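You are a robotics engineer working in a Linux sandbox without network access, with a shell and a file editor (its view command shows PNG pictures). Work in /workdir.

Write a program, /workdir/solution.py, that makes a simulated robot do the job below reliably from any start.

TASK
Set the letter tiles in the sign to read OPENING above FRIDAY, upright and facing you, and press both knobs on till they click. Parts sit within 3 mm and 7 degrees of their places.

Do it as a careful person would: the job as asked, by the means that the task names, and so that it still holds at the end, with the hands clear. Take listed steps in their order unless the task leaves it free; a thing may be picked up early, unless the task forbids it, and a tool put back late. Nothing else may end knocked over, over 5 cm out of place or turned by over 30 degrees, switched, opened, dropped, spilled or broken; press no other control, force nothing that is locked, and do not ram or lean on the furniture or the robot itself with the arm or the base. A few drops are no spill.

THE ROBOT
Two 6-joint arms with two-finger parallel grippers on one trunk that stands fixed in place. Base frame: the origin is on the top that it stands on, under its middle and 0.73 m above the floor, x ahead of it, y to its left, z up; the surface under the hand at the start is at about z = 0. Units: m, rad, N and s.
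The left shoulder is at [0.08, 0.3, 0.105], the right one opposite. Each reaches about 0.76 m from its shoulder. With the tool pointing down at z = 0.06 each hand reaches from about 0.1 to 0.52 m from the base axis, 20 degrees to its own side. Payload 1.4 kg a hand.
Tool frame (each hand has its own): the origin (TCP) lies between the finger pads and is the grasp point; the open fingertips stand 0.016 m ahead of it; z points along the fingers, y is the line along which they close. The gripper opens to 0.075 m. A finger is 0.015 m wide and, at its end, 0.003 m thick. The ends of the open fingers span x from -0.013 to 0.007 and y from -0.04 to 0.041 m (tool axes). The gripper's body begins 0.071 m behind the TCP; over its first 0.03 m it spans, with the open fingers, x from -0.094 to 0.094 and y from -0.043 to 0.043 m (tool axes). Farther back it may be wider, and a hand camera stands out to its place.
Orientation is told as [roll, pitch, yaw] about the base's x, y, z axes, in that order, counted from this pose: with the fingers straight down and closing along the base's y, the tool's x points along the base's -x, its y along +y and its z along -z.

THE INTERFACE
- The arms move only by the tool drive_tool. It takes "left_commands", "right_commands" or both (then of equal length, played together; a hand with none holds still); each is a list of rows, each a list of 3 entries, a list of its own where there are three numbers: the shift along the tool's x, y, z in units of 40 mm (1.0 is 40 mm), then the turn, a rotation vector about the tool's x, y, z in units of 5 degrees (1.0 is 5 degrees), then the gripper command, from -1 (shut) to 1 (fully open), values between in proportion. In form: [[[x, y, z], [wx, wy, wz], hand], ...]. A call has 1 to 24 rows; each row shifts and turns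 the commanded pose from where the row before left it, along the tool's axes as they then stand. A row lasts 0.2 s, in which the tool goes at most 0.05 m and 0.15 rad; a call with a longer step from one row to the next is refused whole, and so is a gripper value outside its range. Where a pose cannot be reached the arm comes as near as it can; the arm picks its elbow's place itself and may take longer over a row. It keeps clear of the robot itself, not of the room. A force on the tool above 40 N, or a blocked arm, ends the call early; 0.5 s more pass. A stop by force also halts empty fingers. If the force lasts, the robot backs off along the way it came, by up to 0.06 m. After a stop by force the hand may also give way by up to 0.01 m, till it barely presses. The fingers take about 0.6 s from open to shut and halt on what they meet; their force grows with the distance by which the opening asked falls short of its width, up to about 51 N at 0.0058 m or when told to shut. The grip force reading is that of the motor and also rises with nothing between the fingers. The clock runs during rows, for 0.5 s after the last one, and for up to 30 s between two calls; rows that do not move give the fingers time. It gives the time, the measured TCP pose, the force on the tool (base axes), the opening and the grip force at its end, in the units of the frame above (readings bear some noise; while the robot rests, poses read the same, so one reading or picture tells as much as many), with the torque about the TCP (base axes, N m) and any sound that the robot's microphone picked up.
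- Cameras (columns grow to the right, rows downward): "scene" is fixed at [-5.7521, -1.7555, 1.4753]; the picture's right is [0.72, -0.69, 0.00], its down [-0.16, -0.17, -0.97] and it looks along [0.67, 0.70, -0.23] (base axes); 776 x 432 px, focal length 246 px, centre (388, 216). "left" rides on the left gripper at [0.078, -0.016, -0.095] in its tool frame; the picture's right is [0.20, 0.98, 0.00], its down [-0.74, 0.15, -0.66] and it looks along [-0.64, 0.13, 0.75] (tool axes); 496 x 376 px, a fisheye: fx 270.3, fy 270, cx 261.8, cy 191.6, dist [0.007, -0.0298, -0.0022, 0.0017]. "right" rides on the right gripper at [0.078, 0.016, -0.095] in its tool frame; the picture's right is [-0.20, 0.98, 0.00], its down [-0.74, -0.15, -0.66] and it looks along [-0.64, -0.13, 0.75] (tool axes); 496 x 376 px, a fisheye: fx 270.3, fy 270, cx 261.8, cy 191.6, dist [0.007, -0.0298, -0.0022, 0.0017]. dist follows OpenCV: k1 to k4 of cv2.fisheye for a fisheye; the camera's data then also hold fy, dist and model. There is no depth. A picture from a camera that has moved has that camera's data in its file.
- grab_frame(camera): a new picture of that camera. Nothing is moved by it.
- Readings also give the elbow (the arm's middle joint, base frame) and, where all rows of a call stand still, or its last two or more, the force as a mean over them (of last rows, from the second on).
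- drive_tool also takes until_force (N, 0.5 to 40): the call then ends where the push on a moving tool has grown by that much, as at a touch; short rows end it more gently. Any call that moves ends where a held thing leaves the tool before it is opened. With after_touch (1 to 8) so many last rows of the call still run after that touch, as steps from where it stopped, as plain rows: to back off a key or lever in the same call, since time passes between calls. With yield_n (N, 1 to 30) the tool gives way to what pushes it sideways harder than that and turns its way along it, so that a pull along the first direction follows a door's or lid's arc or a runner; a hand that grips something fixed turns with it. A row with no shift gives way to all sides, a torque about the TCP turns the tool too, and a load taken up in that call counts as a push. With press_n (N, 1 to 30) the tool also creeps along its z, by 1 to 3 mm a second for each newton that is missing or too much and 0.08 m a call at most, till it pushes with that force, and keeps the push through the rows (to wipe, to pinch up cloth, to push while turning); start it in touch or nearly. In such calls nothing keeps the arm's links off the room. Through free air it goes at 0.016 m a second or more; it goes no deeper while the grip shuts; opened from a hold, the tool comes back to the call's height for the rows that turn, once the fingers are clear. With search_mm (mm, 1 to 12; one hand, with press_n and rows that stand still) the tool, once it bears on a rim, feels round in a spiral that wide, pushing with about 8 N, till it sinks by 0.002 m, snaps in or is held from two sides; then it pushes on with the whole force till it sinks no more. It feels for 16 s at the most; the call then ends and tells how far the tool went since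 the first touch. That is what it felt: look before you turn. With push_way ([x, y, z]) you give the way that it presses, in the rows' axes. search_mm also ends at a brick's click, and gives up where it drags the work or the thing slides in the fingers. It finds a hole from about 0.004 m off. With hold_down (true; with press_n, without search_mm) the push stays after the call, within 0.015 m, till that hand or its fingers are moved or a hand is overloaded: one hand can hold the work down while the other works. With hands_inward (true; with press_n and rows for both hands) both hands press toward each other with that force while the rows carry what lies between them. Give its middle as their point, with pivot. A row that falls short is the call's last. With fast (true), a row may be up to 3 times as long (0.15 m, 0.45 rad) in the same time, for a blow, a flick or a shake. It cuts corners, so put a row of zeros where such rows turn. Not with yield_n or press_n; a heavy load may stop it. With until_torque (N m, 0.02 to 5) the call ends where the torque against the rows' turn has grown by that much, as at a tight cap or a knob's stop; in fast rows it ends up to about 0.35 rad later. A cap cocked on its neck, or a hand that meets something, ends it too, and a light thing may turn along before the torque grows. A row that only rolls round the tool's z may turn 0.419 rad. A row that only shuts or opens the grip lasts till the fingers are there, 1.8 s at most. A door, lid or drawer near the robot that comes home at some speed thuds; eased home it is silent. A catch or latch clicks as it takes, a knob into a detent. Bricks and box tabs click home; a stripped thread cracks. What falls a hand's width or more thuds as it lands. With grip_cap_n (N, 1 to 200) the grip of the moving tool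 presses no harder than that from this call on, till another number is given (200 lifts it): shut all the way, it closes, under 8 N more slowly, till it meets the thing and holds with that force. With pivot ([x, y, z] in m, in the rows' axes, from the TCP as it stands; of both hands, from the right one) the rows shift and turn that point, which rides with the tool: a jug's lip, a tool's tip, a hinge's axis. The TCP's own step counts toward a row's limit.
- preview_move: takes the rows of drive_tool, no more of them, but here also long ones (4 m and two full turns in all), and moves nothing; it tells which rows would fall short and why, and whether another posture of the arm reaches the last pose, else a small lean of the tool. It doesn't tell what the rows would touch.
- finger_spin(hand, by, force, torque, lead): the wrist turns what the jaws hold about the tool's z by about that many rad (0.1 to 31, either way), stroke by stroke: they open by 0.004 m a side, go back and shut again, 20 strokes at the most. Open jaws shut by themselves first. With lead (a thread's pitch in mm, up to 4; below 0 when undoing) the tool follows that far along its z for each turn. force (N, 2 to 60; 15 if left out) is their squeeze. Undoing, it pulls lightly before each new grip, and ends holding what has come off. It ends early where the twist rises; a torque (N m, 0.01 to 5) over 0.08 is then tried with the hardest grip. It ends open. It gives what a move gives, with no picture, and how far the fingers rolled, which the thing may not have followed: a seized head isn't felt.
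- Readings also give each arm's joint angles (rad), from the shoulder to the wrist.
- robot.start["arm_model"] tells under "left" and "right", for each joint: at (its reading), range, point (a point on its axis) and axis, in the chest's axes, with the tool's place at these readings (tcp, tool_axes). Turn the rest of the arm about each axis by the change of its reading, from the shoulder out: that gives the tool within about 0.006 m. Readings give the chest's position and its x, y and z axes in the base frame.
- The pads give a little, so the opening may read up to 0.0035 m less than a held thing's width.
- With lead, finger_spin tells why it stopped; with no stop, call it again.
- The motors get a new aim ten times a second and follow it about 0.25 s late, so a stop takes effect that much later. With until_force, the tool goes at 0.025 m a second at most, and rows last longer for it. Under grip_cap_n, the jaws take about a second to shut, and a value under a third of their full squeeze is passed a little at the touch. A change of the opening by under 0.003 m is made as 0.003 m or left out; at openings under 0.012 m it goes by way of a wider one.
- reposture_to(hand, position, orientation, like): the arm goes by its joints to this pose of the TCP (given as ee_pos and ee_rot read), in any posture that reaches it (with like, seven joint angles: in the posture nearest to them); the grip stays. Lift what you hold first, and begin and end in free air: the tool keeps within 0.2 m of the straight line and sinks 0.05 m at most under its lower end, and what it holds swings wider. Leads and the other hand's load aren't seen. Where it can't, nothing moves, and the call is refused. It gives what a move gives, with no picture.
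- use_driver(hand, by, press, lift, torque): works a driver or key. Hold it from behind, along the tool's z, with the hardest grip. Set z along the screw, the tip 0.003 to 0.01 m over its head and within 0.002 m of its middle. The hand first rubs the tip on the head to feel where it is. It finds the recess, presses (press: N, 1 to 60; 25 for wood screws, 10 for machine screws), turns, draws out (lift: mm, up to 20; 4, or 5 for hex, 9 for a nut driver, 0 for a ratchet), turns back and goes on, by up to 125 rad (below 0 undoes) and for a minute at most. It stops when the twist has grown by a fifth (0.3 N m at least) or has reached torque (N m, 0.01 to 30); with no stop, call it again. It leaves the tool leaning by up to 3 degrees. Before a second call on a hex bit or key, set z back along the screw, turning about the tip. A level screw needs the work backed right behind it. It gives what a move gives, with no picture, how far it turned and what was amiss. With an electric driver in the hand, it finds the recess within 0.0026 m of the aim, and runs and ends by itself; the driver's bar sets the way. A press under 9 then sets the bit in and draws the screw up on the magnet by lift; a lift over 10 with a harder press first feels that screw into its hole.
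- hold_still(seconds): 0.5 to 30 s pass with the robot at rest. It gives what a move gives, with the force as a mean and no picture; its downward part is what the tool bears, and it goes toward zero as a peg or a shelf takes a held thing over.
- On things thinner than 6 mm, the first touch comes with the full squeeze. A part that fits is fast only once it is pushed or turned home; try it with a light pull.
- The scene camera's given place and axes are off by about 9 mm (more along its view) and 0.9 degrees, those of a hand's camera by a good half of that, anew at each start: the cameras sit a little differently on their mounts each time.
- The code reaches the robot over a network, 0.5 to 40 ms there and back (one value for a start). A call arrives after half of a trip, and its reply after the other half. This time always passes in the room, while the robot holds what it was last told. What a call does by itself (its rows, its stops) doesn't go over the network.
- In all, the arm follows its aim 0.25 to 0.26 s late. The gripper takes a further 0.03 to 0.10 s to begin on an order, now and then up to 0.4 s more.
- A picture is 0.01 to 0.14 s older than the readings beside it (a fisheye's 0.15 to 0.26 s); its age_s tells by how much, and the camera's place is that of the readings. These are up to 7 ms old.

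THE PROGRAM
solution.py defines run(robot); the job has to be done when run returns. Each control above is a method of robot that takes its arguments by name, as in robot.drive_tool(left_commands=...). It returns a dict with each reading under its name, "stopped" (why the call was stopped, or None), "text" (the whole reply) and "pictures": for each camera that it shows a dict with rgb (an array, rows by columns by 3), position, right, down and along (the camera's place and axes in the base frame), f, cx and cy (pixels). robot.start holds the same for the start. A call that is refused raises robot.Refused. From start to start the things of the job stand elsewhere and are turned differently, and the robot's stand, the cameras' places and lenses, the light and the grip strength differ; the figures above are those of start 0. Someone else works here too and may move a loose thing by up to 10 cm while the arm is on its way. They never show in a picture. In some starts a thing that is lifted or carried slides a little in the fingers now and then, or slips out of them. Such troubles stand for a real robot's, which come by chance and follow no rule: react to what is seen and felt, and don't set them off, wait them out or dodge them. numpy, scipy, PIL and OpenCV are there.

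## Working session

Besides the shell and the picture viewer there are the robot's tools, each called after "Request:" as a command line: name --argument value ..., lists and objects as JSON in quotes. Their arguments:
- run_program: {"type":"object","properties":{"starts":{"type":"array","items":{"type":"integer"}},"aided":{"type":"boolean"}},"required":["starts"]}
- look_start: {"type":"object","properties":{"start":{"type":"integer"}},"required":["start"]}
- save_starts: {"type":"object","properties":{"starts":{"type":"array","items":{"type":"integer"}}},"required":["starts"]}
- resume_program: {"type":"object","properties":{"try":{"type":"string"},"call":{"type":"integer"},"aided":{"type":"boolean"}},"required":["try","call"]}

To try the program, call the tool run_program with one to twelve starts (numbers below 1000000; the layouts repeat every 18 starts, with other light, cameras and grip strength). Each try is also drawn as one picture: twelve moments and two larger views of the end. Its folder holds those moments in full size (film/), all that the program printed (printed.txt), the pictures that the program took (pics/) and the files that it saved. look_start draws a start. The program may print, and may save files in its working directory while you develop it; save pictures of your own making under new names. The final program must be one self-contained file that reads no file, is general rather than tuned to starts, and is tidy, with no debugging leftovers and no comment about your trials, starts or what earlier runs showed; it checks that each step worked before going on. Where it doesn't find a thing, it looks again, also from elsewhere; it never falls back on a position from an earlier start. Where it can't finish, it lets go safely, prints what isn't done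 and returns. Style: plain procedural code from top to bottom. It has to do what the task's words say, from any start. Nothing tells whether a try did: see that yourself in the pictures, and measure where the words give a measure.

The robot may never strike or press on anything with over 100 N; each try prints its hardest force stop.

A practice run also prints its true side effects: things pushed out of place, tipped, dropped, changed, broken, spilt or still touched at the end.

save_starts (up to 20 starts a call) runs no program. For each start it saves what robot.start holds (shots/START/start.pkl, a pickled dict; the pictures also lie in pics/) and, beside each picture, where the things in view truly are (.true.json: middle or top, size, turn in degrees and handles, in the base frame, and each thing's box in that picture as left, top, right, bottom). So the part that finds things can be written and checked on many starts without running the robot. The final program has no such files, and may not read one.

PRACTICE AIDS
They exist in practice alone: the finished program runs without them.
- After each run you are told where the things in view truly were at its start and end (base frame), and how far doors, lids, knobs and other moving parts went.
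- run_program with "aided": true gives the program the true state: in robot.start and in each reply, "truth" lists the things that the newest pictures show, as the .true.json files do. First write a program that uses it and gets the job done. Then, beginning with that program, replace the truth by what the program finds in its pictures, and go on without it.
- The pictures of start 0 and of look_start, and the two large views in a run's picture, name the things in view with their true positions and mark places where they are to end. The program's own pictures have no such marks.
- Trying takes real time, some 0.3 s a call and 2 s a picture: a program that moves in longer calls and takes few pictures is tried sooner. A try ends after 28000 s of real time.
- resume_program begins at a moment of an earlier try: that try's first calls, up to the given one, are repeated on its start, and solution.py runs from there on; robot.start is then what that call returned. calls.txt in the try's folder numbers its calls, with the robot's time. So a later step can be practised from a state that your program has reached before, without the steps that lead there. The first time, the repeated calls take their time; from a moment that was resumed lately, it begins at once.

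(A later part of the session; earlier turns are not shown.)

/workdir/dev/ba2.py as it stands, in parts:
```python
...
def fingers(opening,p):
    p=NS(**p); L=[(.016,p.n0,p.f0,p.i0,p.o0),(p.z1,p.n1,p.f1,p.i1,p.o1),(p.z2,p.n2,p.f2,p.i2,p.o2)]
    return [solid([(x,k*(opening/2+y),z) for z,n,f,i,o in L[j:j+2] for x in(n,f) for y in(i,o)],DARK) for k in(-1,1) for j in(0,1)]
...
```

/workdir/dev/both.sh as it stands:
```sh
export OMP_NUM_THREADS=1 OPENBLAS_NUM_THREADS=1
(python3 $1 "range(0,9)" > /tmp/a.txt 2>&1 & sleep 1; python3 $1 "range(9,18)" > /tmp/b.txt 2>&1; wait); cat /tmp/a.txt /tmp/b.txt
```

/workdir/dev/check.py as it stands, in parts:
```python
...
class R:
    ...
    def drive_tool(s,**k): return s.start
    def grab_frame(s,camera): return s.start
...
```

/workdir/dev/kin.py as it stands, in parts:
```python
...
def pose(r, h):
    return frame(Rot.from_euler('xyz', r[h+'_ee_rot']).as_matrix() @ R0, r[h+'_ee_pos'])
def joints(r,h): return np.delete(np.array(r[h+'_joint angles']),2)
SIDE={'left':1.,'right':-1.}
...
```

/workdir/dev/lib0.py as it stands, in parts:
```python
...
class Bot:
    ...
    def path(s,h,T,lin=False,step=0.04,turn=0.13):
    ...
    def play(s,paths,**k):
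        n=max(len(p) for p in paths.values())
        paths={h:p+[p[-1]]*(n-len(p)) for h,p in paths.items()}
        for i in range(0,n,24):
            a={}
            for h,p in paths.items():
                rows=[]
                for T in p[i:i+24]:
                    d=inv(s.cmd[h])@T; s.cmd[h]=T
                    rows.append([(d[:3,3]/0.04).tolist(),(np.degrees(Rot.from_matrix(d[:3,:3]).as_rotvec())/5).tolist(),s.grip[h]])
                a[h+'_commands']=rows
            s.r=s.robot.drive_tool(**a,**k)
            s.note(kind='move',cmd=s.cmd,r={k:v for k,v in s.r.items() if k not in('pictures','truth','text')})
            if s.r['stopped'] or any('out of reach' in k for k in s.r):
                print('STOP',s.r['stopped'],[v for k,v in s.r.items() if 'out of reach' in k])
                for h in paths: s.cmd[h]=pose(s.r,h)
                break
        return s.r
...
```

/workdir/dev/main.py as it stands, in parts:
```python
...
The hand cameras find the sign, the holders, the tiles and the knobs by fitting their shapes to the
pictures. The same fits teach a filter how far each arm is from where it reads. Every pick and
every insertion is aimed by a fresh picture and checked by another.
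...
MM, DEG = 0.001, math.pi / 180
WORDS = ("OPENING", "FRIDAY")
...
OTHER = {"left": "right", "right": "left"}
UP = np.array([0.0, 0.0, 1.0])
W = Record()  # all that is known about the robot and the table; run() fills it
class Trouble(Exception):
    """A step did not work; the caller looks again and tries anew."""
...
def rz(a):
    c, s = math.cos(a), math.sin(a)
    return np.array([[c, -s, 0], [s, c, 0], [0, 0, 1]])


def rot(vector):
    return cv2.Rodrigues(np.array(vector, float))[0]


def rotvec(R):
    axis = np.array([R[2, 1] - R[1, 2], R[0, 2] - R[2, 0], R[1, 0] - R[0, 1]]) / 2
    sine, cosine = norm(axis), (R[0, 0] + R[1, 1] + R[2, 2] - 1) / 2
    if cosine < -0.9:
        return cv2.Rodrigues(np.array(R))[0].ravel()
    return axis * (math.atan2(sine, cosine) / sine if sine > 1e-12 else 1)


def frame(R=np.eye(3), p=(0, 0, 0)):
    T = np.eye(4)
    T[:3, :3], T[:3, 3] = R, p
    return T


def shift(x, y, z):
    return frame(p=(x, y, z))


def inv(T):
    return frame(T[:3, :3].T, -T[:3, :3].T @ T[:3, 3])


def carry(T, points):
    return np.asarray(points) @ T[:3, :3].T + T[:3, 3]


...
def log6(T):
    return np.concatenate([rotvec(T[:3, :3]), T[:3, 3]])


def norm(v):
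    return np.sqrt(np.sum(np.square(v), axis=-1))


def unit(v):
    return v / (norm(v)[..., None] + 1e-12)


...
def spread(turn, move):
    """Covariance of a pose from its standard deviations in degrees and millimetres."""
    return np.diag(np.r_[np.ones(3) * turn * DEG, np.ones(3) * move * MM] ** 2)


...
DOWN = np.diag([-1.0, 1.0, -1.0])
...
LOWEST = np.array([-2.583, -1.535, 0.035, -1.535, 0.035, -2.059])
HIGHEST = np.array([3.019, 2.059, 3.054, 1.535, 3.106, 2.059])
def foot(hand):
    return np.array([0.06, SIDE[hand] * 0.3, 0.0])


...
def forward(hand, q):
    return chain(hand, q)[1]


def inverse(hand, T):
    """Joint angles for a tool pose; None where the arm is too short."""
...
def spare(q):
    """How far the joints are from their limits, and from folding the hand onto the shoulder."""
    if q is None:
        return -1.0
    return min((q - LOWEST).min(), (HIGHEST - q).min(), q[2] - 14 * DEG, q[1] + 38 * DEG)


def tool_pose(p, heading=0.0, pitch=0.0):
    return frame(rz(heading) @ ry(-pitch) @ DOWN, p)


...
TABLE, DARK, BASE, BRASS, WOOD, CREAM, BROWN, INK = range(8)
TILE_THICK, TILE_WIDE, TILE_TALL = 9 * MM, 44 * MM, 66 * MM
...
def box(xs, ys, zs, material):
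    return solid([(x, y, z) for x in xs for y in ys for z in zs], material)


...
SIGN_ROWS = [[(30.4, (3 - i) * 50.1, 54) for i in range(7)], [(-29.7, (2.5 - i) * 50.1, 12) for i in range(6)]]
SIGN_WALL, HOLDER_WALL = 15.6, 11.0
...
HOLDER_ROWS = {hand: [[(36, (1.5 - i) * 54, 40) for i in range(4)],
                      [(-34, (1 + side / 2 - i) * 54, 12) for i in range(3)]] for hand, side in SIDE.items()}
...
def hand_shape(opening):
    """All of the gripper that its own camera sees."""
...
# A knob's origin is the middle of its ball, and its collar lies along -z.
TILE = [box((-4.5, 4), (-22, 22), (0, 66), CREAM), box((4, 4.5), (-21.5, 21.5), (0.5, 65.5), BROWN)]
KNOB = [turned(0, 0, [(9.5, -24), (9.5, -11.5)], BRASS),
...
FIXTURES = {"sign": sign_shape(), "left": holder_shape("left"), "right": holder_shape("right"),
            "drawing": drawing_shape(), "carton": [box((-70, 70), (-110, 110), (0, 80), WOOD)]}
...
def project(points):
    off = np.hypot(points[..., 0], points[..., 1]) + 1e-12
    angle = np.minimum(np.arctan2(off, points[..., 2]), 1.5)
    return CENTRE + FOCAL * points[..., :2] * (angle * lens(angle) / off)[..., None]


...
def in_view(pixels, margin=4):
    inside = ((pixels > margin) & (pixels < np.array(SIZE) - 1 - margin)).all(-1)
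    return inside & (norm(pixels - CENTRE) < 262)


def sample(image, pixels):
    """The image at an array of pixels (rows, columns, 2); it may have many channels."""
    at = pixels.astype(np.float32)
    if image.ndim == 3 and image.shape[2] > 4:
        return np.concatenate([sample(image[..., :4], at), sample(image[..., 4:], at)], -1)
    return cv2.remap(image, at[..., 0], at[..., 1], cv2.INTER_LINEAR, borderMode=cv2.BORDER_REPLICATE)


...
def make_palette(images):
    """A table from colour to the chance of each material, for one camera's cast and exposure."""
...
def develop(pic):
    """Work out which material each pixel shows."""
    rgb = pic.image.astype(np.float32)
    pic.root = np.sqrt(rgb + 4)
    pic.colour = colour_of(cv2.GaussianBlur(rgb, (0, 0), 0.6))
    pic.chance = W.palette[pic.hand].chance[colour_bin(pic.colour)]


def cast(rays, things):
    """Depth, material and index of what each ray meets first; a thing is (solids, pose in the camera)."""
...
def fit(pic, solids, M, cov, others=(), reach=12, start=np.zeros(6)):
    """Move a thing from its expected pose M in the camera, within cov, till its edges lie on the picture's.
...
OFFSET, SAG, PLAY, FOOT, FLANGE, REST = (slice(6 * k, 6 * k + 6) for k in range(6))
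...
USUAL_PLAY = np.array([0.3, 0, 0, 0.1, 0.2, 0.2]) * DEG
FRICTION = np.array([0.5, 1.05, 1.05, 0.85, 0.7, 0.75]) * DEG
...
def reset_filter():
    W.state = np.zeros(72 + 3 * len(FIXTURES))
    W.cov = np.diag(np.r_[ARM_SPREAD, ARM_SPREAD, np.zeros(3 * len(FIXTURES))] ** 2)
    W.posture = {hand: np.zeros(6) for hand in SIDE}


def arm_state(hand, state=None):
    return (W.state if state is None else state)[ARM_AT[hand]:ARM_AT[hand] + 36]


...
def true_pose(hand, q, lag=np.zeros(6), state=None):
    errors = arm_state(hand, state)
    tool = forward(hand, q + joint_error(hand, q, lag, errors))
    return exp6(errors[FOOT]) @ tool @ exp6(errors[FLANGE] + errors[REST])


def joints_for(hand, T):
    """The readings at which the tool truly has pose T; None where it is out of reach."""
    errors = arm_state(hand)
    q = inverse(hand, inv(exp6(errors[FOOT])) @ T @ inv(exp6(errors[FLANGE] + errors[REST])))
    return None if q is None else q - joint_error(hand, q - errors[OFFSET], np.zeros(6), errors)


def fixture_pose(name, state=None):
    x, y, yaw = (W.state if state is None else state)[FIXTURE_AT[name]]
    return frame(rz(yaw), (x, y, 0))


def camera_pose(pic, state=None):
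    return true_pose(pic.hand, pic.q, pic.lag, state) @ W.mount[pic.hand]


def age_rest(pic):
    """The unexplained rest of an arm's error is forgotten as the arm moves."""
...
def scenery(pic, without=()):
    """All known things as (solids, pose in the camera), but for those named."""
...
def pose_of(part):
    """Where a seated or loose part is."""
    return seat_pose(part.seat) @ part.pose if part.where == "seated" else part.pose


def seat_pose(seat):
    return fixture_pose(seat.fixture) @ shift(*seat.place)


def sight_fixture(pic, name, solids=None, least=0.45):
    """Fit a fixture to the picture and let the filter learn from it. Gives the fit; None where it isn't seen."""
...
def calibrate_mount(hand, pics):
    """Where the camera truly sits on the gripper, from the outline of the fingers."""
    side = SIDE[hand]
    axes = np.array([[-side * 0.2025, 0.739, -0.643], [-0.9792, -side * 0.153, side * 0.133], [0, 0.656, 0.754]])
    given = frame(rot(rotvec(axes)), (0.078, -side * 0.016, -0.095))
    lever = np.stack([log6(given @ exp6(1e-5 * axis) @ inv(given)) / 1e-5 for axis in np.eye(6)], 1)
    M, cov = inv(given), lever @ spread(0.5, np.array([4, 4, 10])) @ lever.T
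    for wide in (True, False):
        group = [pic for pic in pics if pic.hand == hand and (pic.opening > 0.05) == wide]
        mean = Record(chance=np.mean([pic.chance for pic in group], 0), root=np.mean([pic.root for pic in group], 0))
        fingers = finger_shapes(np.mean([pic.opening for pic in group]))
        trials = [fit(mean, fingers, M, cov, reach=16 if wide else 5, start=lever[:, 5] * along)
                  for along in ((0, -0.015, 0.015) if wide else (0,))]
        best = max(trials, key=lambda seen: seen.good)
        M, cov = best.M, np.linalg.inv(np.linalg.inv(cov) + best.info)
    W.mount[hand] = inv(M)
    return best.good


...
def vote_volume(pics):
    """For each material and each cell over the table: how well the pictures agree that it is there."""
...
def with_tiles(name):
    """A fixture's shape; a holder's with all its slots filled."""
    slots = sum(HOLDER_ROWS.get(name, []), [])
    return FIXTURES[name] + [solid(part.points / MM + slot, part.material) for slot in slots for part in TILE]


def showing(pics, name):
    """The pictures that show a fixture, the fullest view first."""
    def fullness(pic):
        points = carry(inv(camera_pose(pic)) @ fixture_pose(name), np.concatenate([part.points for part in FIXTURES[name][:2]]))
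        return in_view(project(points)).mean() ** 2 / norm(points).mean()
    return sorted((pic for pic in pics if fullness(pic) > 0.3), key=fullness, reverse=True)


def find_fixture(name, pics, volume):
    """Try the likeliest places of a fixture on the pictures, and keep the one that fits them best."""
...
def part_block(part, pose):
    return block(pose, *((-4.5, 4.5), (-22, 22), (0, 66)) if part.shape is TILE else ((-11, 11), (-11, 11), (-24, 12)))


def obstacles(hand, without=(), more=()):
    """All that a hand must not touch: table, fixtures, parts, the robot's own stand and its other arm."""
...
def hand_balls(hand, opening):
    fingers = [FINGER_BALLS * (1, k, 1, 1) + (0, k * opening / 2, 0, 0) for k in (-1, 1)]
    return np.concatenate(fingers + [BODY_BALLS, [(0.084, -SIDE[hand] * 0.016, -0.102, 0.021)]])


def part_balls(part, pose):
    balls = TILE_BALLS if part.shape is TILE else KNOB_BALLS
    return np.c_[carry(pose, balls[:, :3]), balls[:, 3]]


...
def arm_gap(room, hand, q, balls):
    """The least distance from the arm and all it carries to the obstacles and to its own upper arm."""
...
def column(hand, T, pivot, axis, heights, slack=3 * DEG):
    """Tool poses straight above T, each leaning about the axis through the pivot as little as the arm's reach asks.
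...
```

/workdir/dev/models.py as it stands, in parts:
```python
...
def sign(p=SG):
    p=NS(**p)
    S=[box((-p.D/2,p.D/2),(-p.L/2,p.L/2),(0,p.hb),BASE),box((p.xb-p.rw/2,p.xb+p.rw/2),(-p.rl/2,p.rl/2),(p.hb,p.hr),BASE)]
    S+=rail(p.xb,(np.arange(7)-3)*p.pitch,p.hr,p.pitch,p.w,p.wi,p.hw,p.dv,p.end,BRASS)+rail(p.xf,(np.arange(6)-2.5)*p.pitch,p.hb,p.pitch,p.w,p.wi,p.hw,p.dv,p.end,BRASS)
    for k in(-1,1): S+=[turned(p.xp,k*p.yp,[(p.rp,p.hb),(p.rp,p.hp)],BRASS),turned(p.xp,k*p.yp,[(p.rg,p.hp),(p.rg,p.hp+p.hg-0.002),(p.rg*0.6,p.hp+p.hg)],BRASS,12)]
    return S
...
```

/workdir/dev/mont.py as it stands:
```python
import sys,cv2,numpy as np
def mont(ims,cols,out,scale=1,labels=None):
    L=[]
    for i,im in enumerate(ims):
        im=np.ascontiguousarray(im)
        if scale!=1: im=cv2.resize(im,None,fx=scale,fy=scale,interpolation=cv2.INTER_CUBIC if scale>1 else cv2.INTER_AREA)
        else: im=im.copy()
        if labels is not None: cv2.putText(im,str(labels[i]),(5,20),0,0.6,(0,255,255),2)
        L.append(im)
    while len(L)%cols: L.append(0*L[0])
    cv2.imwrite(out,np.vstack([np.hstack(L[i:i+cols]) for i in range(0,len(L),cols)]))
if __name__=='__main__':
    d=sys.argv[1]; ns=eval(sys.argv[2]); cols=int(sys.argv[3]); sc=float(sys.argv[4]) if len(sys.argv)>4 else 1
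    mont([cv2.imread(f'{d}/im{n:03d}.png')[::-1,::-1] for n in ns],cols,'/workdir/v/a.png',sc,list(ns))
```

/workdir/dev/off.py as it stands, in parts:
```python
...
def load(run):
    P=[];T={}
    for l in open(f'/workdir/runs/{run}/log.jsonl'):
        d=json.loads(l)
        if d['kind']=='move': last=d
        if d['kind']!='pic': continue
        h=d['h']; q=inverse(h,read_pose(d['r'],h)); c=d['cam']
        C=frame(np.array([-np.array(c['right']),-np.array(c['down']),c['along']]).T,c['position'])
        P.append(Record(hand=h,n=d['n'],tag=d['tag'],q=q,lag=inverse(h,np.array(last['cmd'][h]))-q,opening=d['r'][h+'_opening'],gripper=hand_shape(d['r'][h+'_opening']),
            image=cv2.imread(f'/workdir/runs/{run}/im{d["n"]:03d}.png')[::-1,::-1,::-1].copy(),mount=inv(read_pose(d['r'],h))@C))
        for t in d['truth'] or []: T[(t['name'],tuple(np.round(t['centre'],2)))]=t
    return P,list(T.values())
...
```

```bash
cd /workdir/src; cat > p7_move.py <<'E'
# ---------------------------------------------------------------- moving

SHUT = 0.0
RAISED = np.array([-10, 90, 82, 90]) * DEG  # joints 2 to 5 of an arm that travels


def take_reply(reply):
    W.reply = reply
    for hand in SIDE:
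        W.q[hand] = np.delete(reply[hand + "_joint angles"], 2)
        W.opening[hand] = reply[hand + "_opening"]


def lag_of(hand):
    return W.command[hand] - W.q[hand]


def joints_now(hand):
    """The joint angles beyond their play."""
    return W.q[hand] - (USUAL_PLAY + arm_state(hand)[PLAY]) * np.clip(lag_of(hand) / FRICTION, -1, 1)


def tool_now(hand):
    return true_pose(hand, W.q[hand], lag_of(hand))


def held(hand):
    return next((part for part in W.parts if part.where == hand), None)


def play(commands, **options):
    """Send lists of joint commands, one for each moving hand. Gives why it stopped early, or None."""
    length = max(len(rows) for rows in commands.values())
    for first in range(0, length, 24):
        arguments = {}
        for hand, targets in commands.items():
            rows = []
            for k in range(first, min(first + 24, length)):
                q = targets[min(k, len(targets) - 1)]
                step = log6(inv(forward(hand, W.command[hand])) @ forward(hand, q))
                rows.append([(step[3:] / 0.04).tolist(), (step[:3] / (5 * DEG)).tolist(), W.grip[hand] / 0.0375 - 1])
                W.command[hand] = q
            arguments[hand + "_commands"] = rows
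        take_reply(W.robot.drive_tool(**arguments, **options))
        reason = W.reply["stopped"] or next((key for key in W.reply if "out of reach" in key), None)
        if reason:
            for hand in commands:
                W.command[hand] = W.q[hand].copy()
                W.adrift.add(hand)
            return reason
    return None


def steps_between(hand, a, b, move, turn):
    middle = forward(hand, (a + b) / 2)
    halves = [log6(inv(middle) @ forward(hand, q)) for q in (a, b)]
    return max(1, math.ceil(max(sum(norm(v[3:]) for v in halves) / move, sum(norm(v[:3]) for v in halves) / turn,
                                np.abs(b - a).max() / turn / 1.5)))


def commands_through(hand, goals, pace):
    """Commands that lead each joint by its friction, so that the arm itself passes through the goals."""
    q = joints_now(hand)
    lead, command, commands = W.command[hand] - q, W.command[hand], []
    for goal in goals:
        moving = np.abs(goal - q) > 0.07 * DEG
        friction = np.where(goal > q, W.friction[hand][0], -W.friction[hand][1])
        lead = np.where(moving, friction + np.sign(goal - q) * (USUAL_PLAY + arm_state(hand)[PLAY]), lead)
        goal = np.where(moving, goal, q)
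        count = steps_between(hand, q, goal, pace, pace * 3.3)
        shares = np.arange(1, count + 1) / count
        for share in shares if count < 4 else np.r_[0.4 / count, shares[:-1], 1 - 0.35 / count, 1]:
            target = np.clip(q + (goal - q) * share + lead, LOWEST + 0.002, HIGHEST - 0.002)
            parts = steps_between(hand, command, target, 0.046, 0.135)
            commands += [command + (target - command) * (k + 1) / parts for k in range(parts)]
            command = target
        q = goal
    return commands


def move(hand, goals, pace=0.014, rest=2):
    """Take the arm through joint goals at so many metres a row, and let it come to rest."""
    before = W.q[hand]
    commands = commands_through(hand, goals, pace)
    reason = play({hand: commands + commands[-1:] * rest})
    part = held(hand)
    if part and W.opening[hand] < 3 * MM:
        lose(part)
        raise Trouble(f"{part.name} slipped out of the {hand} hand")
    if reason:
        raise Trouble(f"the {hand} arm was stopped: {reason}")
    return W.q[hand] - before


def learn_friction(hand, moved):
    """After a free move the command's lead over the reading is the joint's friction."""
    lag = lag_of(hand)
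    for joint in np.flatnonzero((np.abs(moved) > 0.5 * DEG) & (moved * lag > 0)):
        usual = W.friction[hand][int(moved[joint] < 0)]
        usual[joint] += 0.25 * (np.clip(abs(lag[joint]), 0.4 * FRICTION[joint], 1.7 * FRICTION[joint]) - usual[joint])


def joints_or_trouble(hand, T):
    q = joints_for(hand, T)
    if spare(q) < -1.5 * DEG:
        raise Trouble(f"the {hand} arm does not reach")
    return q


def follow(hand, poses, pace=0.014, rest=2):
    return move(hand, [joints_or_trouble(hand, T) for T in poses], pace, rest)


def set_grip(hand, opening, rows=3, **options):
    W.grip[hand] = opening
    play({hand: [W.command[hand]] * rows}, **options)


def load_balls(hand):
    """The hand and what it carries, as balls."""
    part = held(hand)
    balls = hand_balls(hand, max(W.grip[hand], W.opening[hand]))
    return np.concatenate([balls, part_balls(part, part.pose)]) if part else balls


def raised(q):
    return np.r_[q[0], RAISED, q[5]]


def route(hand, goal):
    """Joint goals that lead there clear of everything, with more room the farther they are from both ends."""
    room, balls, start = obstacles(hand), load_balls(hand), joints_now(hand)
    ends = [(forward(hand, q)[:3, 3], arm_gap(room, hand, q, balls)) for q in (start, goal)]

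    def margin(goals, floor):
        worst = 1.0
        for a, b in zip([start] + goals, goals):
            count = steps_between(hand, a, b, 0.012, 0.1)
            for q in np.linspace(a, b, count + 1)[1:]:
                need = min([0.02] + [clear + 0.12 * norm(forward(hand, q)[:3, 3] - at) for at, clear in ends])
                worst = min(worst, arm_gap(room, hand, q, balls) - need + 0.002)
                if worst <= floor:
                    return worst
        return worst

    ways = [[goal], [raised((start + goal) / 2), goal], [raised(start), goal], [raised(goal), goal],
            [raised(start), raised(goal), goal]]
    random, best = np.random.default_rng(1), (-1.0, None)
    for attempt in range(160):
        if attempt < len(ways):
            goals = ways[attempt]
        else:
            vias = [q + (raised(q) - q) * random.uniform(0.2, 1) + random.normal(size=6) * 9 * DEG for q in (start, goal)]
            goals = [vias[0], raised(vias[0]), raised(vias[1]), vias[1], goal] if attempt % 2 else vias + [goal]
            if min(spare(q) for q in goals[:-1]) < 2 * DEG:
                continue
        best = max(best, (margin(goals, best[0]), goals), key=lambda trial: trial[0])
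        if best[0] >= 0:
            break
    if best[0] < -0.008:
        raise Trouble(f"no clear way for the {hand} arm")
    return best[1]


def resync(hand):
    """After an early stop, make sure that the arm's command is the one that is kept here."""
    if hand in W.adrift:
        T = forward(hand, W.q[hand])
        R = T[:3, :3] @ DOWN
        angles = [math.atan2(R[2, 1], R[2, 2]), -math.asin(R[2, 0]), math.atan2(R[1, 0], R[0, 0])]
        try:
            reply = W.robot.reposture_to(hand=hand, position=T[:3, 3].tolist(), orientation=angles,
                                         like=np.insert(W.q[hand], 2, 0).tolist())
        except W.robot.Refused:
            return
        W.command[hand] = W.q[hand].copy()
        W.adrift.discard(hand)
        take_reply(reply)


def travel(hand, goal):
    """Go to these joint angles through free air."""
    resync(hand)
    move(hand, route(hand, goal), 0.028 if held(hand) else 0.04, 3)


def park(hand):
    """Take a hand out of the other's way."""
    home = np.r_[-15 * DEG, RAISED, 0]
    if W.q[hand][0] > 0 or np.abs(W.q[hand] - raised(W.q[hand])).max() > 25 * DEG:
        travel(hand, home)


# ---------------------------------------------------------------- looking

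def snap(hand):
    image = W.robot.grab_frame(camera=hand)["pictures"][hand]["rgb"]
    return Record(hand=hand, image=np.ascontiguousarray(image[::-1, ::-1, :3]), q=W.q[hand], lag=lag_of(hand),
                  opening=W.opening[hand], gripper=hand_shape(W.opening[hand]))


def look(hand):
    """Take a picture, and learn from the sign and the holders in it where the hand is."""
    pic = snap(hand)
    develop(pic)
    age_rest(pic)
    if held(hand):
        sight_held(pic, held(hand))
    names = sorted(W.found & {"sign", "left", "right"}, key=lambda name: norm(fixture_pose(name)[:3, 3] - tool_now(hand)[:3, 3]))
    pic.fits = {name: sight_fixture(pic, name) for name in names if norm(fixture_pose(name)[:3, 3] - tool_now(hand)[:3, 3]) < 0.45}
    pic.camera = camera_pose(pic)
    return pic


def sees(pic, name):
    return bool(pic.fits.get(name)) and pic.fits[name].agrees


def about(point, cov):
    """The covariance of a pose that turns about this point and not about its origin."""
    lever = np.eye(6)
    lever[3:, :3] = np.cross(point, np.eye(3)).T
    return lever @ cov @ lever.T


def sight_held(pic, part):
    """Measure how a part sits in the fingers; it may have slid since the last look."""
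    M, others = inv(W.mount[pic.hand]) @ part.pose, scenery(pic, [part])
    grip = carry(inv(part.pose), (0, 0, 0.011))
    across = np.abs(part.pose[1, :3])
    turn, move = (0.4 + 0.6 * across, 0.3 + 0.6 * (1 - across)) if part.shape is TILE else (np.full(3, 2.0), 0.5)
    seen = fit(pic, part.shape, M, about(grip, spread(turn, move)), others, 3)
    if seen.good < 0.6 or seen.strain > 9:
        wide = fit(pic, part.shape, M, about(grip, spread(turn + 8 * across, move + 5 * (1 - across))), others, 16)
        seen = wide if wide.good > seen.good - 0.03 else seen
    if seen.good > 0.3:
        part.pose = W.mount[pic.hand] @ seen.M
    pic.held = seen


def sight_seated(pic, part, loose=0.0):
    """Measure how a tile stands in its slot."""
    seat = inv(pic.camera) @ seat_pose(part.seat)
    cov = spread(np.array([0.5 + loose, 5, 1.5]), np.array([1, 1.2, 0.6 + loose]))
    leans = [-8 * DEG, 8 * DEG] if part.seat.fixture != "sign" else []
    facing = frame(rz(math.pi * (part.pose[0, 0] < 0)))
    trials = [fit(pic, TILE, seat @ facing, cov, scenery(pic, [part]), 5, np.array([0, lean, 0, 0, 0, 0])) for lean in [0] + leans]
    seen = max(trials, key=lambda trial: trial.good)
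    if seen.good > 0.4:
        part.pose = inv(seat) @ seen.M
    return seen


def view_quality(hand, tool, points, normal, things):
    """How well the camera would show each of some points from this tool pose: 0 where hidden, 1 where well."""
    camera = tool @ W.mount[hand]
    at = carry(inv(camera), points)
    depth = cast(unit(at), [(things[0], inv(W.mount[hand]))] + [(solids, inv(camera) @ T) for solids, T in things[1:]])[0]
    facing = (unit(camera[:3, 3] - points) @ normal).clip(0, None)
    return in_view(project(at), 12) * (depth > norm(at) - 0.008) * np.minimum(1, facing * 0.33 / norm(at))


def world_things(opening, without=()):
    things = [hand_shape(opening)] + [(FIXTURES[name], fixture_pose(name)) for name in sorted(W.found)]
    return things + [(part.shape, pose_of(part)) for part in W.parts
                     if part.where in ("seated", "loose") and not any(part is other for other in without)]


def best_view(points, normal, known, hands=SIDE, without=()):
    """The hand and joint angles that add most to what is known of these points, and what would be known then."""
    best, things = (0.0, None, None, known), world_things(0.075, without)
    target = np.average(points, 0, 1.01 - known)
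    for hand in hands:
        room, balls = obstacles(hand), hand_balls(hand, 0.075)
        radial = math.atan2(*(target - foot(hand))[1::-1])
        for heading in radial + np.arange(-90, 91, 22.5) * DEG:
            for slant, off, distance in [(s * DEG, o * DEG, d) for s in (15, 35, 55) for o in (20, 38) for d in (0.2, 0.26, 0.34)]:
                eye = target - distance * (rz(heading) @ (math.sin(slant), 0, -math.cos(slant)))
                T = tool_pose(eye, heading, slant - off) @ shift(*-W.mount[hand][:3, 3])
                q = joints_for(hand, T)
                if spare(q) > 4 * DEG and arm_gap(room, hand, q, balls) > 0.025:
                    quality = np.maximum(known, view_quality(hand, T, points, normal, things))
                    best = max(best, (np.sum(quality - known), hand, q, quality), key=lambda trial: trial[0])
    return best[1:]


def look_from(hand, q):
    park(OTHER[hand])
    W.grip[hand] = 0.075
    travel(hand, q)
    return look(hand)


E
cat > p7s_survey.py <<'E'
# ---------------------------------------------------------------- the survey

def arc(first, last):
    return [(13.5 * math.cos(a * DEG), 36 + 15 * math.sin(a * DEG)) for a in range(first, last + 1, 15)]


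# The letters as strokes, in millimetres from the middle of a tile's bottom.
STROKES = {
    "A": [[(-13, 21), (0, 51), (13, 21)], [(-8, 30), (8, 30)]],
    "D": [[(-11, 21.5), (-11, 50.5), (1, 50.5), (9, 46), (12, 36), (9, 26), (1, 21.5), (-11, 21.5)]],
    "E": [[(10, 50.5), (-10, 50.5), (-10, 21.5), (11, 21.5)], [(-10, 36), (9, 36)]],
    "F": [[(10, 50.5), (-9, 50.5), (-9, 21)], [(-9, 35), (9, 35)]],
    "G": [arc(45, 315) + [(12, 26), (12, 34), (4, 34)]],
    "I": [[(0, 21), (0, 51)]],
    "N": [[(-11, 21), (-11, 51), (11, 21), (11, 51)]],
    "O": [arc(0, 360)],
    "P": [[(-10, 21), (-10, 50.5), (4, 50.5), (10, 47), (11, 42), (10, 37), (4, 33.5), (-10, 33.5)]],
    "R": [[(-11, 21), (-11, 50.5), (4, 50.5), (10, 47), (10, 39), (4, 35), (-11, 35)], [(3, 35), (12, 21)]],
    "S": [[(10, 45), (6, 50), (-4, 51), (-9, 47), (-9, 41), (-3, 37.5), (5, 35), (11, 31), (10, 24), (3, 21), (-6, 22), (-11, 27)]],
    "Y": [[(-12, 51), (0, 35), (12, 51)], [(0, 35), (0, 21)]],
}
LETTERS = sorted(STROKES)
FACE_POINTS = np.array([(-4.5, y, z) for y in (-16, 16) for z in (20, 52)]) * MM


def glyph(letter):
    canvas = np.zeros((42 * 8, 38 * 8), np.uint8)
    lines = [np.int32([((x + 19) * 8, (57 - z) * 8) for x, z in stroke]) for stroke in STROKES[letter]]
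    cv2.polylines(canvas, lines, False, 255, 50)
    return cv2.GaussianBlur(cv2.resize(canvas, (38, 42), interpolation=cv2.INTER_AREA).astype(np.float32), (0, 0), 1)


GLYPHS = [glyph(letter) for letter in LETTERS]


def read_face(pic, M):
    """How much the face of a tile at pose M in the camera looks like each letter."""
    y, z = np.meshgrid(np.arange(21.5, -22, -1), np.arange(60.5, 11, -1))
    face = sample(pic.colour[..., 2].copy(), project(carry(M, np.stack([np.full(y.shape, -4.5), y, z], -1) * MM)))
    ink = cv2.dilate(cv2.GaussianBlur(face, (0, 0), 1), np.ones((1, 15))) - face
    return np.array([cv2.matchTemplate(ink, shape, cv2.TM_CCOEFF_NORMED).max() for shape in GLYPHS])


def read_tiles(hand):
    """Look at the tiles of a holder from the front, till each has been seen well."""
    tiles = [part for part in W.parts if part.where == "seated" and part.seat.fixture == hand]
    normal = -fixture_pose(hand)[:3, 0]
    known = np.zeros(len(tiles))
    for _ in range(4):
        points = np.concatenate([carry(seat_pose(tile.seat), FACE_POINTS) for tile in tiles])
        viewer, q, _ = best_view(points, normal, np.repeat(np.where(known > 0.6, 1, known), 4))
        if viewer is None or known.min() > 0.6:
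            break
        pic = look_from(viewer, q)
        quality = view_quality(viewer, tool_now(viewer), points, normal, world_things(0.075)).reshape(-1, 4).min(1)
        for k, tile in enumerate(tiles):
            if quality[k] > 0.15:
                sight_seated(pic, tile)
                scores = read_face(pic, inv(pic.camera) @ pose_of(tile))
                tile.votes = tile.votes + scores * quality[k] ** 2
                tile.views += quality[k] ** 2
                known[k] = max(known[k], quality[k] * (scores.max() > 0.65))


def give_letters():
    """Decide which tile shows which letter; one that the words don't need stays where it is."""
    tiles = [part for part in W.parts if part.shape is TILE]
    needed = "".join(WORDS)
    scores = np.array([tile.votes / (tile.views + 1e-6) for tile in tiles])
    merit = (2 * scores - scores.max(1, keepdims=True))[:, [LETTERS.index(letter) for letter in needed]]
    for i, j in zip(*linear_sum_assignment(-merit)):
        if scores[i, LETTERS.index(needed[j])] > 0.4:
            tiles[i].letter, tiles[i].name = needed[j], "tile " + needed[j]


def sweep(radius, height, pitch, swings, opening):
    """Swing both arms over the table side by side, and take a picture with each at every stop."""
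    pics = []
    for swing in np.array(swings) * DEG:
        commands = {}
        for hand in SIDE:
            W.grip[hand] = opening
            q = inverse(hand, tool_pose(foot(hand) + rz(swing) @ (radius, 0, height), swing, pitch * DEG))
            commands[hand] = commands_through(hand, [q], 0.04)
            commands[hand] += commands[hand][-1:] * 3
        play(commands)
        pics += [snap(hand) for hand in SIDE]
    return pics


def rise_from_start():
    """The hands begin just above the tiles: go straight up before anything else."""
    commands = {}
    for hand in SIDE:
        T = forward(hand, W.q[hand])
        across = unit(np.cross(UP, T[:3, 3] - foot(hand)))
        poses = column(hand, T, T[:3, 3], across, [0.015, 0.03, 0.045, 0.06], 2 * DEG)
        goals = [joints_for(hand, pose) for pose in poses] or [W.q[hand]]
        commands[hand] = commands_through(hand, goals + [raised(goals[-1])], 0.02)
    play(commands)
    for hand in SIDE:
        resync(hand)


def survey():
    """Find the sign, the holders and what stands behind them, and learn each arm's errors on the way."""
    pics = []
    for near, far in (((0.17, 0.185, 9), (0.26, 0.215, 16)), ((0.2, 0.24, 20), (0.3, 0.2, 16))):
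        pics += sweep(*near, (70, 42, 14, -14, -42, -70), 0.015) + sweep(*far, (-66, -33, 0, 33, 66), 0.075)
        W.palette = {hand: make_palette([pic.image for pic in pics if pic.hand == hand]) for hand in SIDE}
        for pic in pics:
            develop(pic)
        for hand in SIDE:
            calibrate_mount(hand, pics)
        W.found = set()
        reset_filter()
        find_fixture("sign", pics, vote_volume(pics))
        if "sign" in W.found:
            for pic in showing(pics, "sign"):
                age_rest(pic)
                sight_fixture(pic, "sign")
            for hand in SIDE:
                find_fixture(hand, pics, vote_volume([pic for pic in pics if pic.hand == hand]))
        if W.found >= {"sign", "left", "right"}:
            break
    else:
        raise Trouble("the sign or a holder was not found")
    for pic in pics:
        age_rest(pic)
        for name in ("sign", "left", "right"):
            sight_fixture(pic, name, with_tiles(name))
        pic.camera = camera_pose(pic)
    volume = vote_volume(pics)
    for name in ("drawing", "carton"):
        find_fixture(name, pics, volume)
    return pics


E
python3 - <<'E'
s=open('p5_find.py').read()
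s=s.replace('''        mean = Record(chance''','''        group = sorted(group, key=lambda pic: -pic.chance[70:250, 80:400, TABLE].mean())[:3]
        mean = Record(chance''')
open('p5_find.py','w').write(s)
s=open('p2_shapes.py').read()
s=s.replace('''box((4, 4.5), (-21.5, 21.5), (0.5, 65.5), BROWN)]''','''box((4, 4.5), (-21.5, 21.5), (0.5, 65.5), BROWN)]''')
open('p2_shapes.py','w').write(s)
E
cat > p8_plan.py <<'E'
# ---------------------------------------------------------------- planning the tiles' ways

PICK_OPENING = 28 * MM
GRIPS = [(way, lean) for way in (1, -1) for lean in (0, 10, 20, 30, 40)]


def make_seats():
    W.seats = [Record(fixture=name, place=np.array(slot) * MM, wall=wall * MM, name=f"{name} {r + 1}.{i + 1}")
               for name, rows, wall in [("sign", SIGN_ROWS, SIGN_WALL)] + [(h, HOLDER_ROWS[h], HOLDER_WALL) for h in SIDE]
               for r, row in enumerate(rows) for i, slot in enumerate(row)]
    for seat, letter in zip(W.seats, "".join(WORDS) + " " * 14):
        seat.letter = letter


def occupant(seat):
    return next((part for part in W.parts if part.where == "seated" and part.seat is seat), None)


def face_grip(way, lean):
    """The tool in a tile's frame, gripping its faces near the top and heading to its left (1) or right (-1)."""
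    depth, lean = 25 * MM, lean * DEG
    aside = depth * (math.tan(lean) - math.tan(43 * DEG - lean)) / 2
    return tool_pose((0, way * aside, TILE_TALL - depth), way * math.pi / 2, lean) @ shift(0, 0, -0.016)


def seat_column(hand, S, grip, heights, slack=2 * DEG):
    return column(hand, S @ grip, S[:3, 3], S[:3, 1], heights, slack)


def tilt_between(A, B):
    return norm(rotvec(A[:3, :3].T @ B[:3, :3]))


def access_cost(hand, seat, grip):
    """How awkward it is to hold a tile in this slot by this grip, with all other slots filled; inf if it can't be."""
    key = (hand, seat.name, grip)
    if key not in W.costs:
        W.costs[key] = math.inf
        S, G = seat_pose(seat), face_grip(*grip)
        poses = seat_column(hand, S, G, [0, seat.wall + 0.008, 0.045, 0.078], 3 * DEG)
        tilts = [tilt_between(S @ G, T) / DEG for T in poses]
        if len(poses) == 4 and tilts[0] < (1 if seat.fixture == "sign" else 7) and tilts[1] < (3 if seat.fixture == "sign" else 11):
            tiles = [part for part in W.parts if part.shape is TILE and part.where == "seated"]
            others = [part_block(Record(shape=TILE), seat_pose(other)) for other in W.seats if other is not seat]
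            room, balls = obstacles(hand, tiles, others), hand_balls(hand, PICK_OPENING)
            clear = min(arm_gap(room, hand, joints_for(hand, T), balls) for T in poses)
            if clear > 3 * MM:
                slack = spare(joints_for(hand, poses[1])) / DEG
                W.costs[key] = (0.03 * tilts[1] + 0.004 * tilts[3] + 0.02 * max(0, 10 - slack) + 0.05 * max(0, 7 - clear / MM)
                                + 0.00015 * (grip[1] - 12) ** 2)
    return W.costs[key]


def best_hop(source, target):
    """The cheapest way to carry a tile from one slot to another: cost, hand and grip."""
    return min(((1 + access_cost(hand, source, grip) + access_cost(hand, target, grip), hand, grip)
                for hand in SIDE for grip in GRIPS), key=lambda hop: hop[0])


def best_way(source, target, free):
    """The cheapest chain of slots from source to target over free ones: cost and the slots after the source."""
    ways, waiting = [(0.0, [source])], [seat for seat in free if seat is not target] + [target]
    while True:
        trials = [(cost + hop_cost(way[-1], seat), way + [seat]) for cost, way in ways for seat in waiting]
        cost, way = min(trials, key=lambda trial: trial[0])
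        if cost == math.inf or way[-1] is target:
            return cost, way[1:]
        ways.append((cost, way))
        waiting = [seat for seat in waiting if seat is not way[-1]]


def hop_cost(source, target):
    key = (source.name, target.name)
    if key not in W.costs:
        W.costs[key] = best_hop(source, target)[0]
    return W.costs[key]


def is_done(tile):
    return tile.where == "seated" and tile.seat.letter == tile.letter


def pairing(tiles, free):
    """The cheapest way for each tile to a free slot of its letter."""
    targets = [seat for seat in free if seat.fixture == "sign"]
    ways = [[best_way(tile.seat, seat, free) if seat.letter == tile.letter else (math.inf, []) for seat in targets]
            for tile in tiles]
    costs = np.array([[min(cost, 20) for cost, _ in row] for row in ways]).reshape(len(tiles), len(targets))
    return [(costs[i, j], tiles[i], ways[i][j][1]) for i, j in zip(*linear_sum_assignment(costs))]


def next_hop():
    """The tile to carry next and its next slot: the one whose move leaves the cheapest rest."""
    tiles = [part for part in W.parts if part.shape is TILE and part.letter and part.where == "seated" and not is_done(part)]
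    free = [seat for seat in W.seats if not occupant(seat)]
    best = (math.inf, None, None)
    for cost, tile, way in pairing(tiles, free):
        if cost < 20:
            rest = pairing([other for other in tiles if other is not tile], [s for s in free if s is not way[-1]] + [tile.seat])
            urge = 30 * (tile.seat.fixture == "sign") + 0.05 * cost + 0.02 * (way[-1].place[0] > 0)
            best = min(best, (cost + sum(trial[0] for trial in rest) - urge, tile, way[0]), key=lambda trial: trial[0])
    return best[1:]


E
cat > p9_tiles.py <<'E'
# ---------------------------------------------------------------- carrying tiles

def lose(part):
    part.pose = tool_now(part.where) @ part.pose
    part.where = "lost"


def rise_heights(first, last):
    return np.linspace(first, last, 2 + int(abs(last - first) / 0.018))


def pick_tile(hand, tile, grip):
    """Take a tile out of its slot by its faces."""
    seat, G = tile.seat, face_grip(*grip)
    park(OTHER[hand])
    W.grip[hand] = PICK_OPENING
    travel(hand, joints_or_trouble(hand, seat_column(hand, seat_pose(seat), G, rise_heights(0, 0.048))[-1]))
    for heights in ([0.036], rise_heights(0.02, 0), [0], [0]):
        pic = look(hand)
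        seen = sight_seated(pic, tile)
        if not sees(pic, seat.fixture) or seen.good < 0.3:
            raise Trouble(f"{tile.name} is not seen in its slot")
        S = seat_pose(seat) @ shift(carry(tile.pose, (0, 0, 0.05))[0] * 0.6, tile.pose[1, 3], 0)
        poses = seat_column(hand, S, G, heights)
        off = (inv(poses[-1]) @ tool_now(hand))[:3, 3]
        note("pick", hand, tile.name, off / MM, seen.good, pic.fits[seat.fixture].good)
        if heights[-1] == 0 and (np.abs(off) < np.array([2.5, 1.5, 2]) * MM).all():
            break
        if heights[-1] == 0 or abs(off[1]) > 4 * MM:
            learn_friction(hand, follow(hand, poses))
    set_grip(hand, SHUT)
    if not 5 * MM < W.opening[hand] < 12 * MM:
        set_grip(hand, PICK_OPENING)
        raise Trouble(f"{tile.name} is not gripped")
    look(hand)
    tile.pose, tile.where = clamped(inv(tool_now(hand)) @ seat_pose(seat) @ shift(0, tile.pose[1, 3], 0)), hand
    S = seat_pose(seat) @ shift(0, 0, 0)
    follow(hand, seat_column(hand, S, inv(S) @ tool_now(hand), rise_heights(0.012, 0.08)), rest=1)


def clamped(pose):
    """A tile's pose in the tool, laid flat between the fingers."""
    normal = pose[:3, 0]
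    R = rot(np.cross(normal, (0, math.copysign(1, normal[1]), 0))) @ pose[:3, :3]
    return frame(R, pose[:3, 3] * (1, 0, 1))


def seat_tile(hand, tile, seat):
    """Set the tile in the hand down in a slot, and let go."""
    def poses_at(heights):
        poses = seat_column(hand, seat_pose(seat), inv(tile.pose), heights)
        if len(poses) < len(heights):
            raise Trouble(f"the {hand} arm does not reach slot {seat.name}")
        return poses

    def offset():
        pic = look(hand)
        if not sees(pic, seat.fixture):
            raise Trouble(f"slot {seat.name} is not seen")
        off = log6(inv(seat_pose(seat)) @ tool_now(hand) @ tile.pose)
        note("seat", hand, tile.name, seat.name, off[3:] / MM, off[:3] / DEG, pic.held.good, pic.fits[seat.fixture].good, W.reply[hand + "_wrist_force"])
        return off

    travel(hand, joints_or_trouble(hand, poses_at(rise_heights(0, 0.08))[-1]))
    for _ in range(3):
        off = offset()
        if abs(off[4]) < 2.5 * MM:
            break
        follow(hand, poses_at([0.076]))
    learn_friction(hand, follow(hand, poses_at(rise_heights(seat.wall + 0.006, 0.066))[::-1]))
    for attempt in range(6):
        for _ in range(5):
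            off = offset()
            if np.abs(off[3:5]).max() < 0.8 * MM and abs(off[2]) < 1.2 * DEG and off[5] < seat.wall + 7 * MM:
                break
            learn_friction(hand, follow(hand, poses_at([seat.wall + 0.004])))
        follow(hand, poses_at([seat.wall - 0.007]), 0.006)
        if offset()[5] < seat.wall - 3.5 * MM:
            break
        follow(hand, poses_at([seat.wall + 0.005]))
    else:
        raise Trouble(f"{tile.name} does not go into slot {seat.name}")
    for depth in (1.5, 5, 9):
        follow(hand, poses_at([-depth * MM]), 0.006)
        if offset()[5] < 2 * MM:
            break
    grip = inv(tile.pose)
    tile.where, tile.seat, tile.pose = "seated", seat, np.eye(4)
    set_grip(hand, 24 * MM)
    follow(hand, seat_column(hand, seat_pose(seat), grip, rise_heights(0.012, 0.048)))
    seen = sight_seated(look(hand), tile, 2)
    note("left", tile.name, log6(tile.pose)[3:] / MM, log6(tile.pose)[:3] / DEG, seen.good)


def set_tiles():
    while True:
        tile, seat = next_hop()
        if tile is None:
            return
        cost, hand, grip = best_hop(tile.seat, seat)
        print(f"{tile.name}: {tile.seat.name} to {seat.name} with the {hand} hand", grip, round(cost, 2))
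        pick_tile(hand, tile, grip)
        seat_tile(hand, tile, seat)


def note(*a):
    pass


E
cat > pz_run.py <<'E'
# ---------------------------------------------------------------- the job

def begin(robot):
    vars(W).clear()
    W.robot, W.q, W.opening, W.mount, W.costs, W.merit = robot, {}, {}, {}, {}, {}
    W.parts, W.found, W.adrift = [], set(), set(SIDE)
    take_reply(robot.start)
    W.command = {hand: W.q[hand].copy() for hand in SIDE}
    W.grip = {hand: 0.075 for hand in SIDE}
    W.friction = {hand: np.array([FRICTION, FRICTION]) for hand in SIDE}
    reset_filter()
    make_seats()


def run(robot):
    begin(robot)
    rise_from_start()
    survey()
    W.parts = [Record(name="spare tile", shape=TILE, where="seated", seat=seat, pose=np.eye(4), letter=None, votes=0, views=0)
               for seat in W.seats if seat.fixture != "sign"]
    for hand in SIDE:
        read_tiles(hand)
    give_letters()
    note("letters", "".join(tile.letter or "-" for tile in W.parts), np.array([(tile.votes / tile.views).max() for tile in W.parts]))
    set_tiles()
E
cat > /workdir/dev/harness.py <<'E'
"""Runs dev/main.py with logging."""
import sys,pickle,time,traceback,copy,importlib
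sys.path.insert(0,'/workdir/dev')
import numpy as np, cv2
import main
np.set_printoptions(suppress=True,precision=1,linewidth=200,floatmode='fixed')
def fmt(a):
    if isinstance(a,(float,np.floating)): return f'{a:.2f}'
    if isinstance(a,(list,np.ndarray)): return '['+' '.join(f'{v:.1f}' if abs(np.asarray(a)).max()>1.0 else f'{v:.2f}' for v in np.ravel(a))+']'
    return str(a)
class Wrap:
    def __init__(s,robot):
        s.r=robot; s.start=robot.start; s.Refused=robot.Refused; s.n=0; s.f=open('calls.pkl','wb'); s.truth=None
        pickle.dump(('start',{},{k:v for k,v in robot.start.items() if k!='pictures'}),s.f)
    def __getattr__(s,name):
        def call(**k):
            s.n+=1
            try: r=getattr(s.r,name)(**k)
            except s.Refused as e:
                pickle.dump((name,k,('refused',str(e))),s.f); main.note('REFUSED',name,str(e)[:300]); raise
            q={a:b for a,b in r.items() if a!='pictures'}
            if name=='grab_frame':
                q['png']=cv2.imencode('.png',np.asarray(r['pictures'][k['camera']]['rgb']))[1]; s.truth=r.get('truth')
            elif r.get('stopped') or any('out of reach' in a or 'sound' in a or 'heard' in a for a in r): main.note('REPLY',r.get('stopped'),[(a,r[a]) for a in r if 'out of reach' in a or 'sound' in a or 'heard' in a].__repr__())
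            pickle.dump((name,k,q),s.f); s.f.flush()
            return r
        return call
def install(robot,job=None):
    log=open('log.txt','w'); looks=open('looks.pkl','wb')
    def note(*a):
        log.write(f'{robot.n:4d} '+' '.join(map(fmt,a))+'\n'); log.flush()
    main.note=note; main.print=note
    look0=main.look
    def look(hand):
        pic=look0(hand); W=main.W
        pickle.dump(dict(n=robot.n,hand=hand,q=pic.q,lag=pic.lag,opening=pic.opening,state=W.state,cov=W.cov.astype(np.float32),mount=W.mount,found=set(W.found),camera=pic.camera,truth=robot.truth,body={h:W.palette[h].body for h in W.palette},
            fits={k:(v.M,v.good,v.strain,v.count,v.agrees,v.info) for k,v in pic.fits.items() if v},
            parts=[(p.name,p.shape is main.TILE,p.where,getattr(p,'seat',None) and p.seat.name,p.pose.copy()) for p in W.parts]),looks); looks.flush()
        return pic
    main.look=look
    t=time.time()
    try: (job or main.run)(robot)
    except Exception:
        tb=traceback.format_exc(); note(tb); print(tb[-700:])
    print('calls',robot.n,'real',round(time.time()-t),'cpu',round(time.process_time()))
def run(robot,job=None): install(Wrap(robot),job)
E
cat > /workdir/solution.py <<'E'
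import sys; sys.path.insert(0,'/workdir/dev')
import harness
def run(robot): harness.run(robot)
E
cd ../dev; cat > t12.py <<'E'
from off import *
for s in eval(sys.argv[1]):
    W.state,W.cov,W.mount,W.found=pickle.load(open(f'/tmp/sv{s}.pkl','rb')); W.state[:72]=0; make_seats(); W.costs={}
    W.q={h:np.r_[-15*DEG,RAISED,0] for h in SIDE}
    W.parts=[Record(shape=TILE,where='seated',seat=k,pose=np.eye(4),letter=l if l!='S' else None) for k,l in zip(W.seats[13:],'DNAIRGOYPSIEFN')]
    t=time.time(); o=[]
    while len(o)<40:
        tile,seat=next_hop()
        if tile is None: break
        c,h,g=best_hop(tile.seat,seat); o.append(f'{tile.letter}>{seat.name[0]}{seat.name[-3::2]}{h[0].upper()}{g[0]*max(1,g[1])}'); tile.seat=seat
    print(s,len(o),sum(is_done(p) for p in W.parts),f'{time.time()-t:.0f}s',' '.join(o),flush=True)
E
bash both.sh t12.py
```

```text
0 13 13 1s I>s15R-20 P>s12R10 G>s17R10 N>s16R-10 N>s14R20 O>s11R10 E>s13R10 Y>s26R-10 D>s24R30 F>s21R10 R>s22L-20 A>s25R10 I>s23R10
1 18 13 1s I>s23L-1 G>s11L1 G>s17L-30 N>s11L1 N>s14L-20 A>s11L1 A>s25L-10 D>l14L20 D>s24L-1 R>l14L10 O>s11L1 P>s12R30 I>s15R20 E>s13R20 N>s16R10 R>s22L-1 Y>s26R20 F>s21R20
2 17 13 1s G>s21L-10 G>s17R10 P>s26R-10 P>s12R20 E>s26R-10 E>s13R10 F>s26R-10 F>s21R10 I>s15R-1 N>s14L-30 N>s16R-1 O>s11L-20 D>s24L-20 A>s25L-30 R>s22L-10 I>s23L-10 Y>s26R-10
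3 14 13 1s G>s21L-1 G>s17R10 N>s14L-20 I>s15R1 P>s12R10 N>s16R-1 O>s11L-10 E>s13R10 D>s24L-10 A>s25L-20 R>s22L-1 Y>s26R10 I>s23L-10 F>s21R10
4 18 13 1s I>s17R-20 I>s15R10 P>s26R-10 P>s12R20 E>s26R-10 E>s13R10 G>s21L-10 G>s17R10 F>s26R-10 F>s21R10 N>s16R-10 N>s14L-20 O>s11L-10 A>s25L-20 Y>s26R-10 D>s24L-20 I>s23L-10 R>s22L-10
5 17 12 1s N>s14L-20 P>s26R-10 P>s12R20 I>s26R-10 I>s15R10 E>s26R-10 E>s13R10 R>l12L10 F>s26R-10 F>s21R10 O>s11L-10 N>s16R-1 D>s24L-10 A>s25L-20 R>s22L-10 Y>s26R-10 I>s23L-10
6 17 13 1s P>s25R20 P>s12L-10 G>s21L10 G>s17L-10 F>s26R10 F>s21L-10 A>s22L10 A>s25L-10 E>s13L-30 D>s24L1 I>s15R30 N>s14L10 N>s16R30 O>s11L10 Y>s26R20 I>s23L10 R>s22L10
7 18 13 1s P>s26R-10 P>s12R20 E>s26R-10 E>s13R10 G>s21L-10 G>s17R10 I>s26R-10 I>s15R10 F>s26R-10 F>s21R10 N>s14L-20 N>s16R-1 O>s11L-10 D>s24L-20 A>s25L-20 I>s23L-20 Y>s26R-10 R>s22L-10
8 14 13 1s F>s25R-10 F>s21R10 P>s12R1 E>s13R-1 G>s17R10 I>s15R-10 N>s16R-10 N>s14R20 O>s11R20 D>s24R30 A>s25R20 R>s22L-20 Y>s26R-10 I>s23R10
9 15 13 1s G>s21L-10 G>s17R1 D>s21L-10 D>s24R10 N>s14R30 I>s15R-20 P>s12R10 N>s16R-10 E>s13R10 O>s11R20 Y>s26R-10 A>s25R30 F>s21R10 I>s23R20 R>s22L-20
10 21 13 1s I>s23L-20 G>l14L10 G>s17R20 O>l14L10 O>s11L-20 N>l14L10 N>s14R20 P>s26R-10 P>s12R20 E>s26R-10 E>s13R10 D>l14L10 A>s25R30 R>l13L10 F>s26R-10 F>s21R10 I>s15R-10 N>s16R-10 D>s24R20 R>s22L-10 Y>s26R-10
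11 14 13 1s G>s21L-10 G>s17R10 N>s14L-30 I>s15R1 P>s12R10 N>s16R-1 E>s13R10 O>s11L-20 D>s24L-20 A>s25L-30 Y>s26R10 I>s23L-20 F>s21R10 R>s22L-10
12 5 5 1s N>s14R30 O>s11L-10 D>s24L-30 I>s23L-20 R>s22L-10
13 15 13 1s G>s21L-10 G>s17R1 D>s21L-10 D>s24R10 I>s15R-20 P>s12R10 N>s14R30 E>s13R10 N>s16R-20 O>s11R20 Y>s26R-20 F>s21R1 A>s25R20 R>s22L-20 I>s23R20
14 13 13 1s N>s14L-10 G>s17L-30 P>s12R30 I>s15R20 E>s13R20 N>s16R10 O>s11L-10 D>s24L-1 A>s25L-10 Y>s26R30 I>s23L-20 F>s21R20 R>s22L-10
15 16 13 1s G>s22L10 G>s17L-20 F>s26R10 F>s21L-10 A>s22L10 A>s25L-10 I>s15R30 D>s24L1 P>s12L-20 N>s16R20 N>s14L10 E>s13L-20 O>s11L10 I>s23L10 Y>s26R10 R>s22L10
16 13 13 1s G>s17L-30 N>s14L-10 P>s12R20 E>s13R20 I>s15R20 O>s11L-10 N>s16R10 D>s24L-10 Y>s26R20 A>s25L-10 F>s21R20 I>s23L-10 R>s22L-10
17 22 13 1s I>s23L-1 N>l14L10 N>s21L-1 N>s14L-20 G>l14L10 G>s21L-1 G>s17R20 A>l14L10 A>s22L-1 A>s25R10 O>l14L10 O>s11L-1 D>l14L10 D>s24L-1 R>l14L10 P>s12R30 I>s15R10 E>s13R20 N>s16R10 R>s22L-1 Y>s26R20 F>s21R20
```

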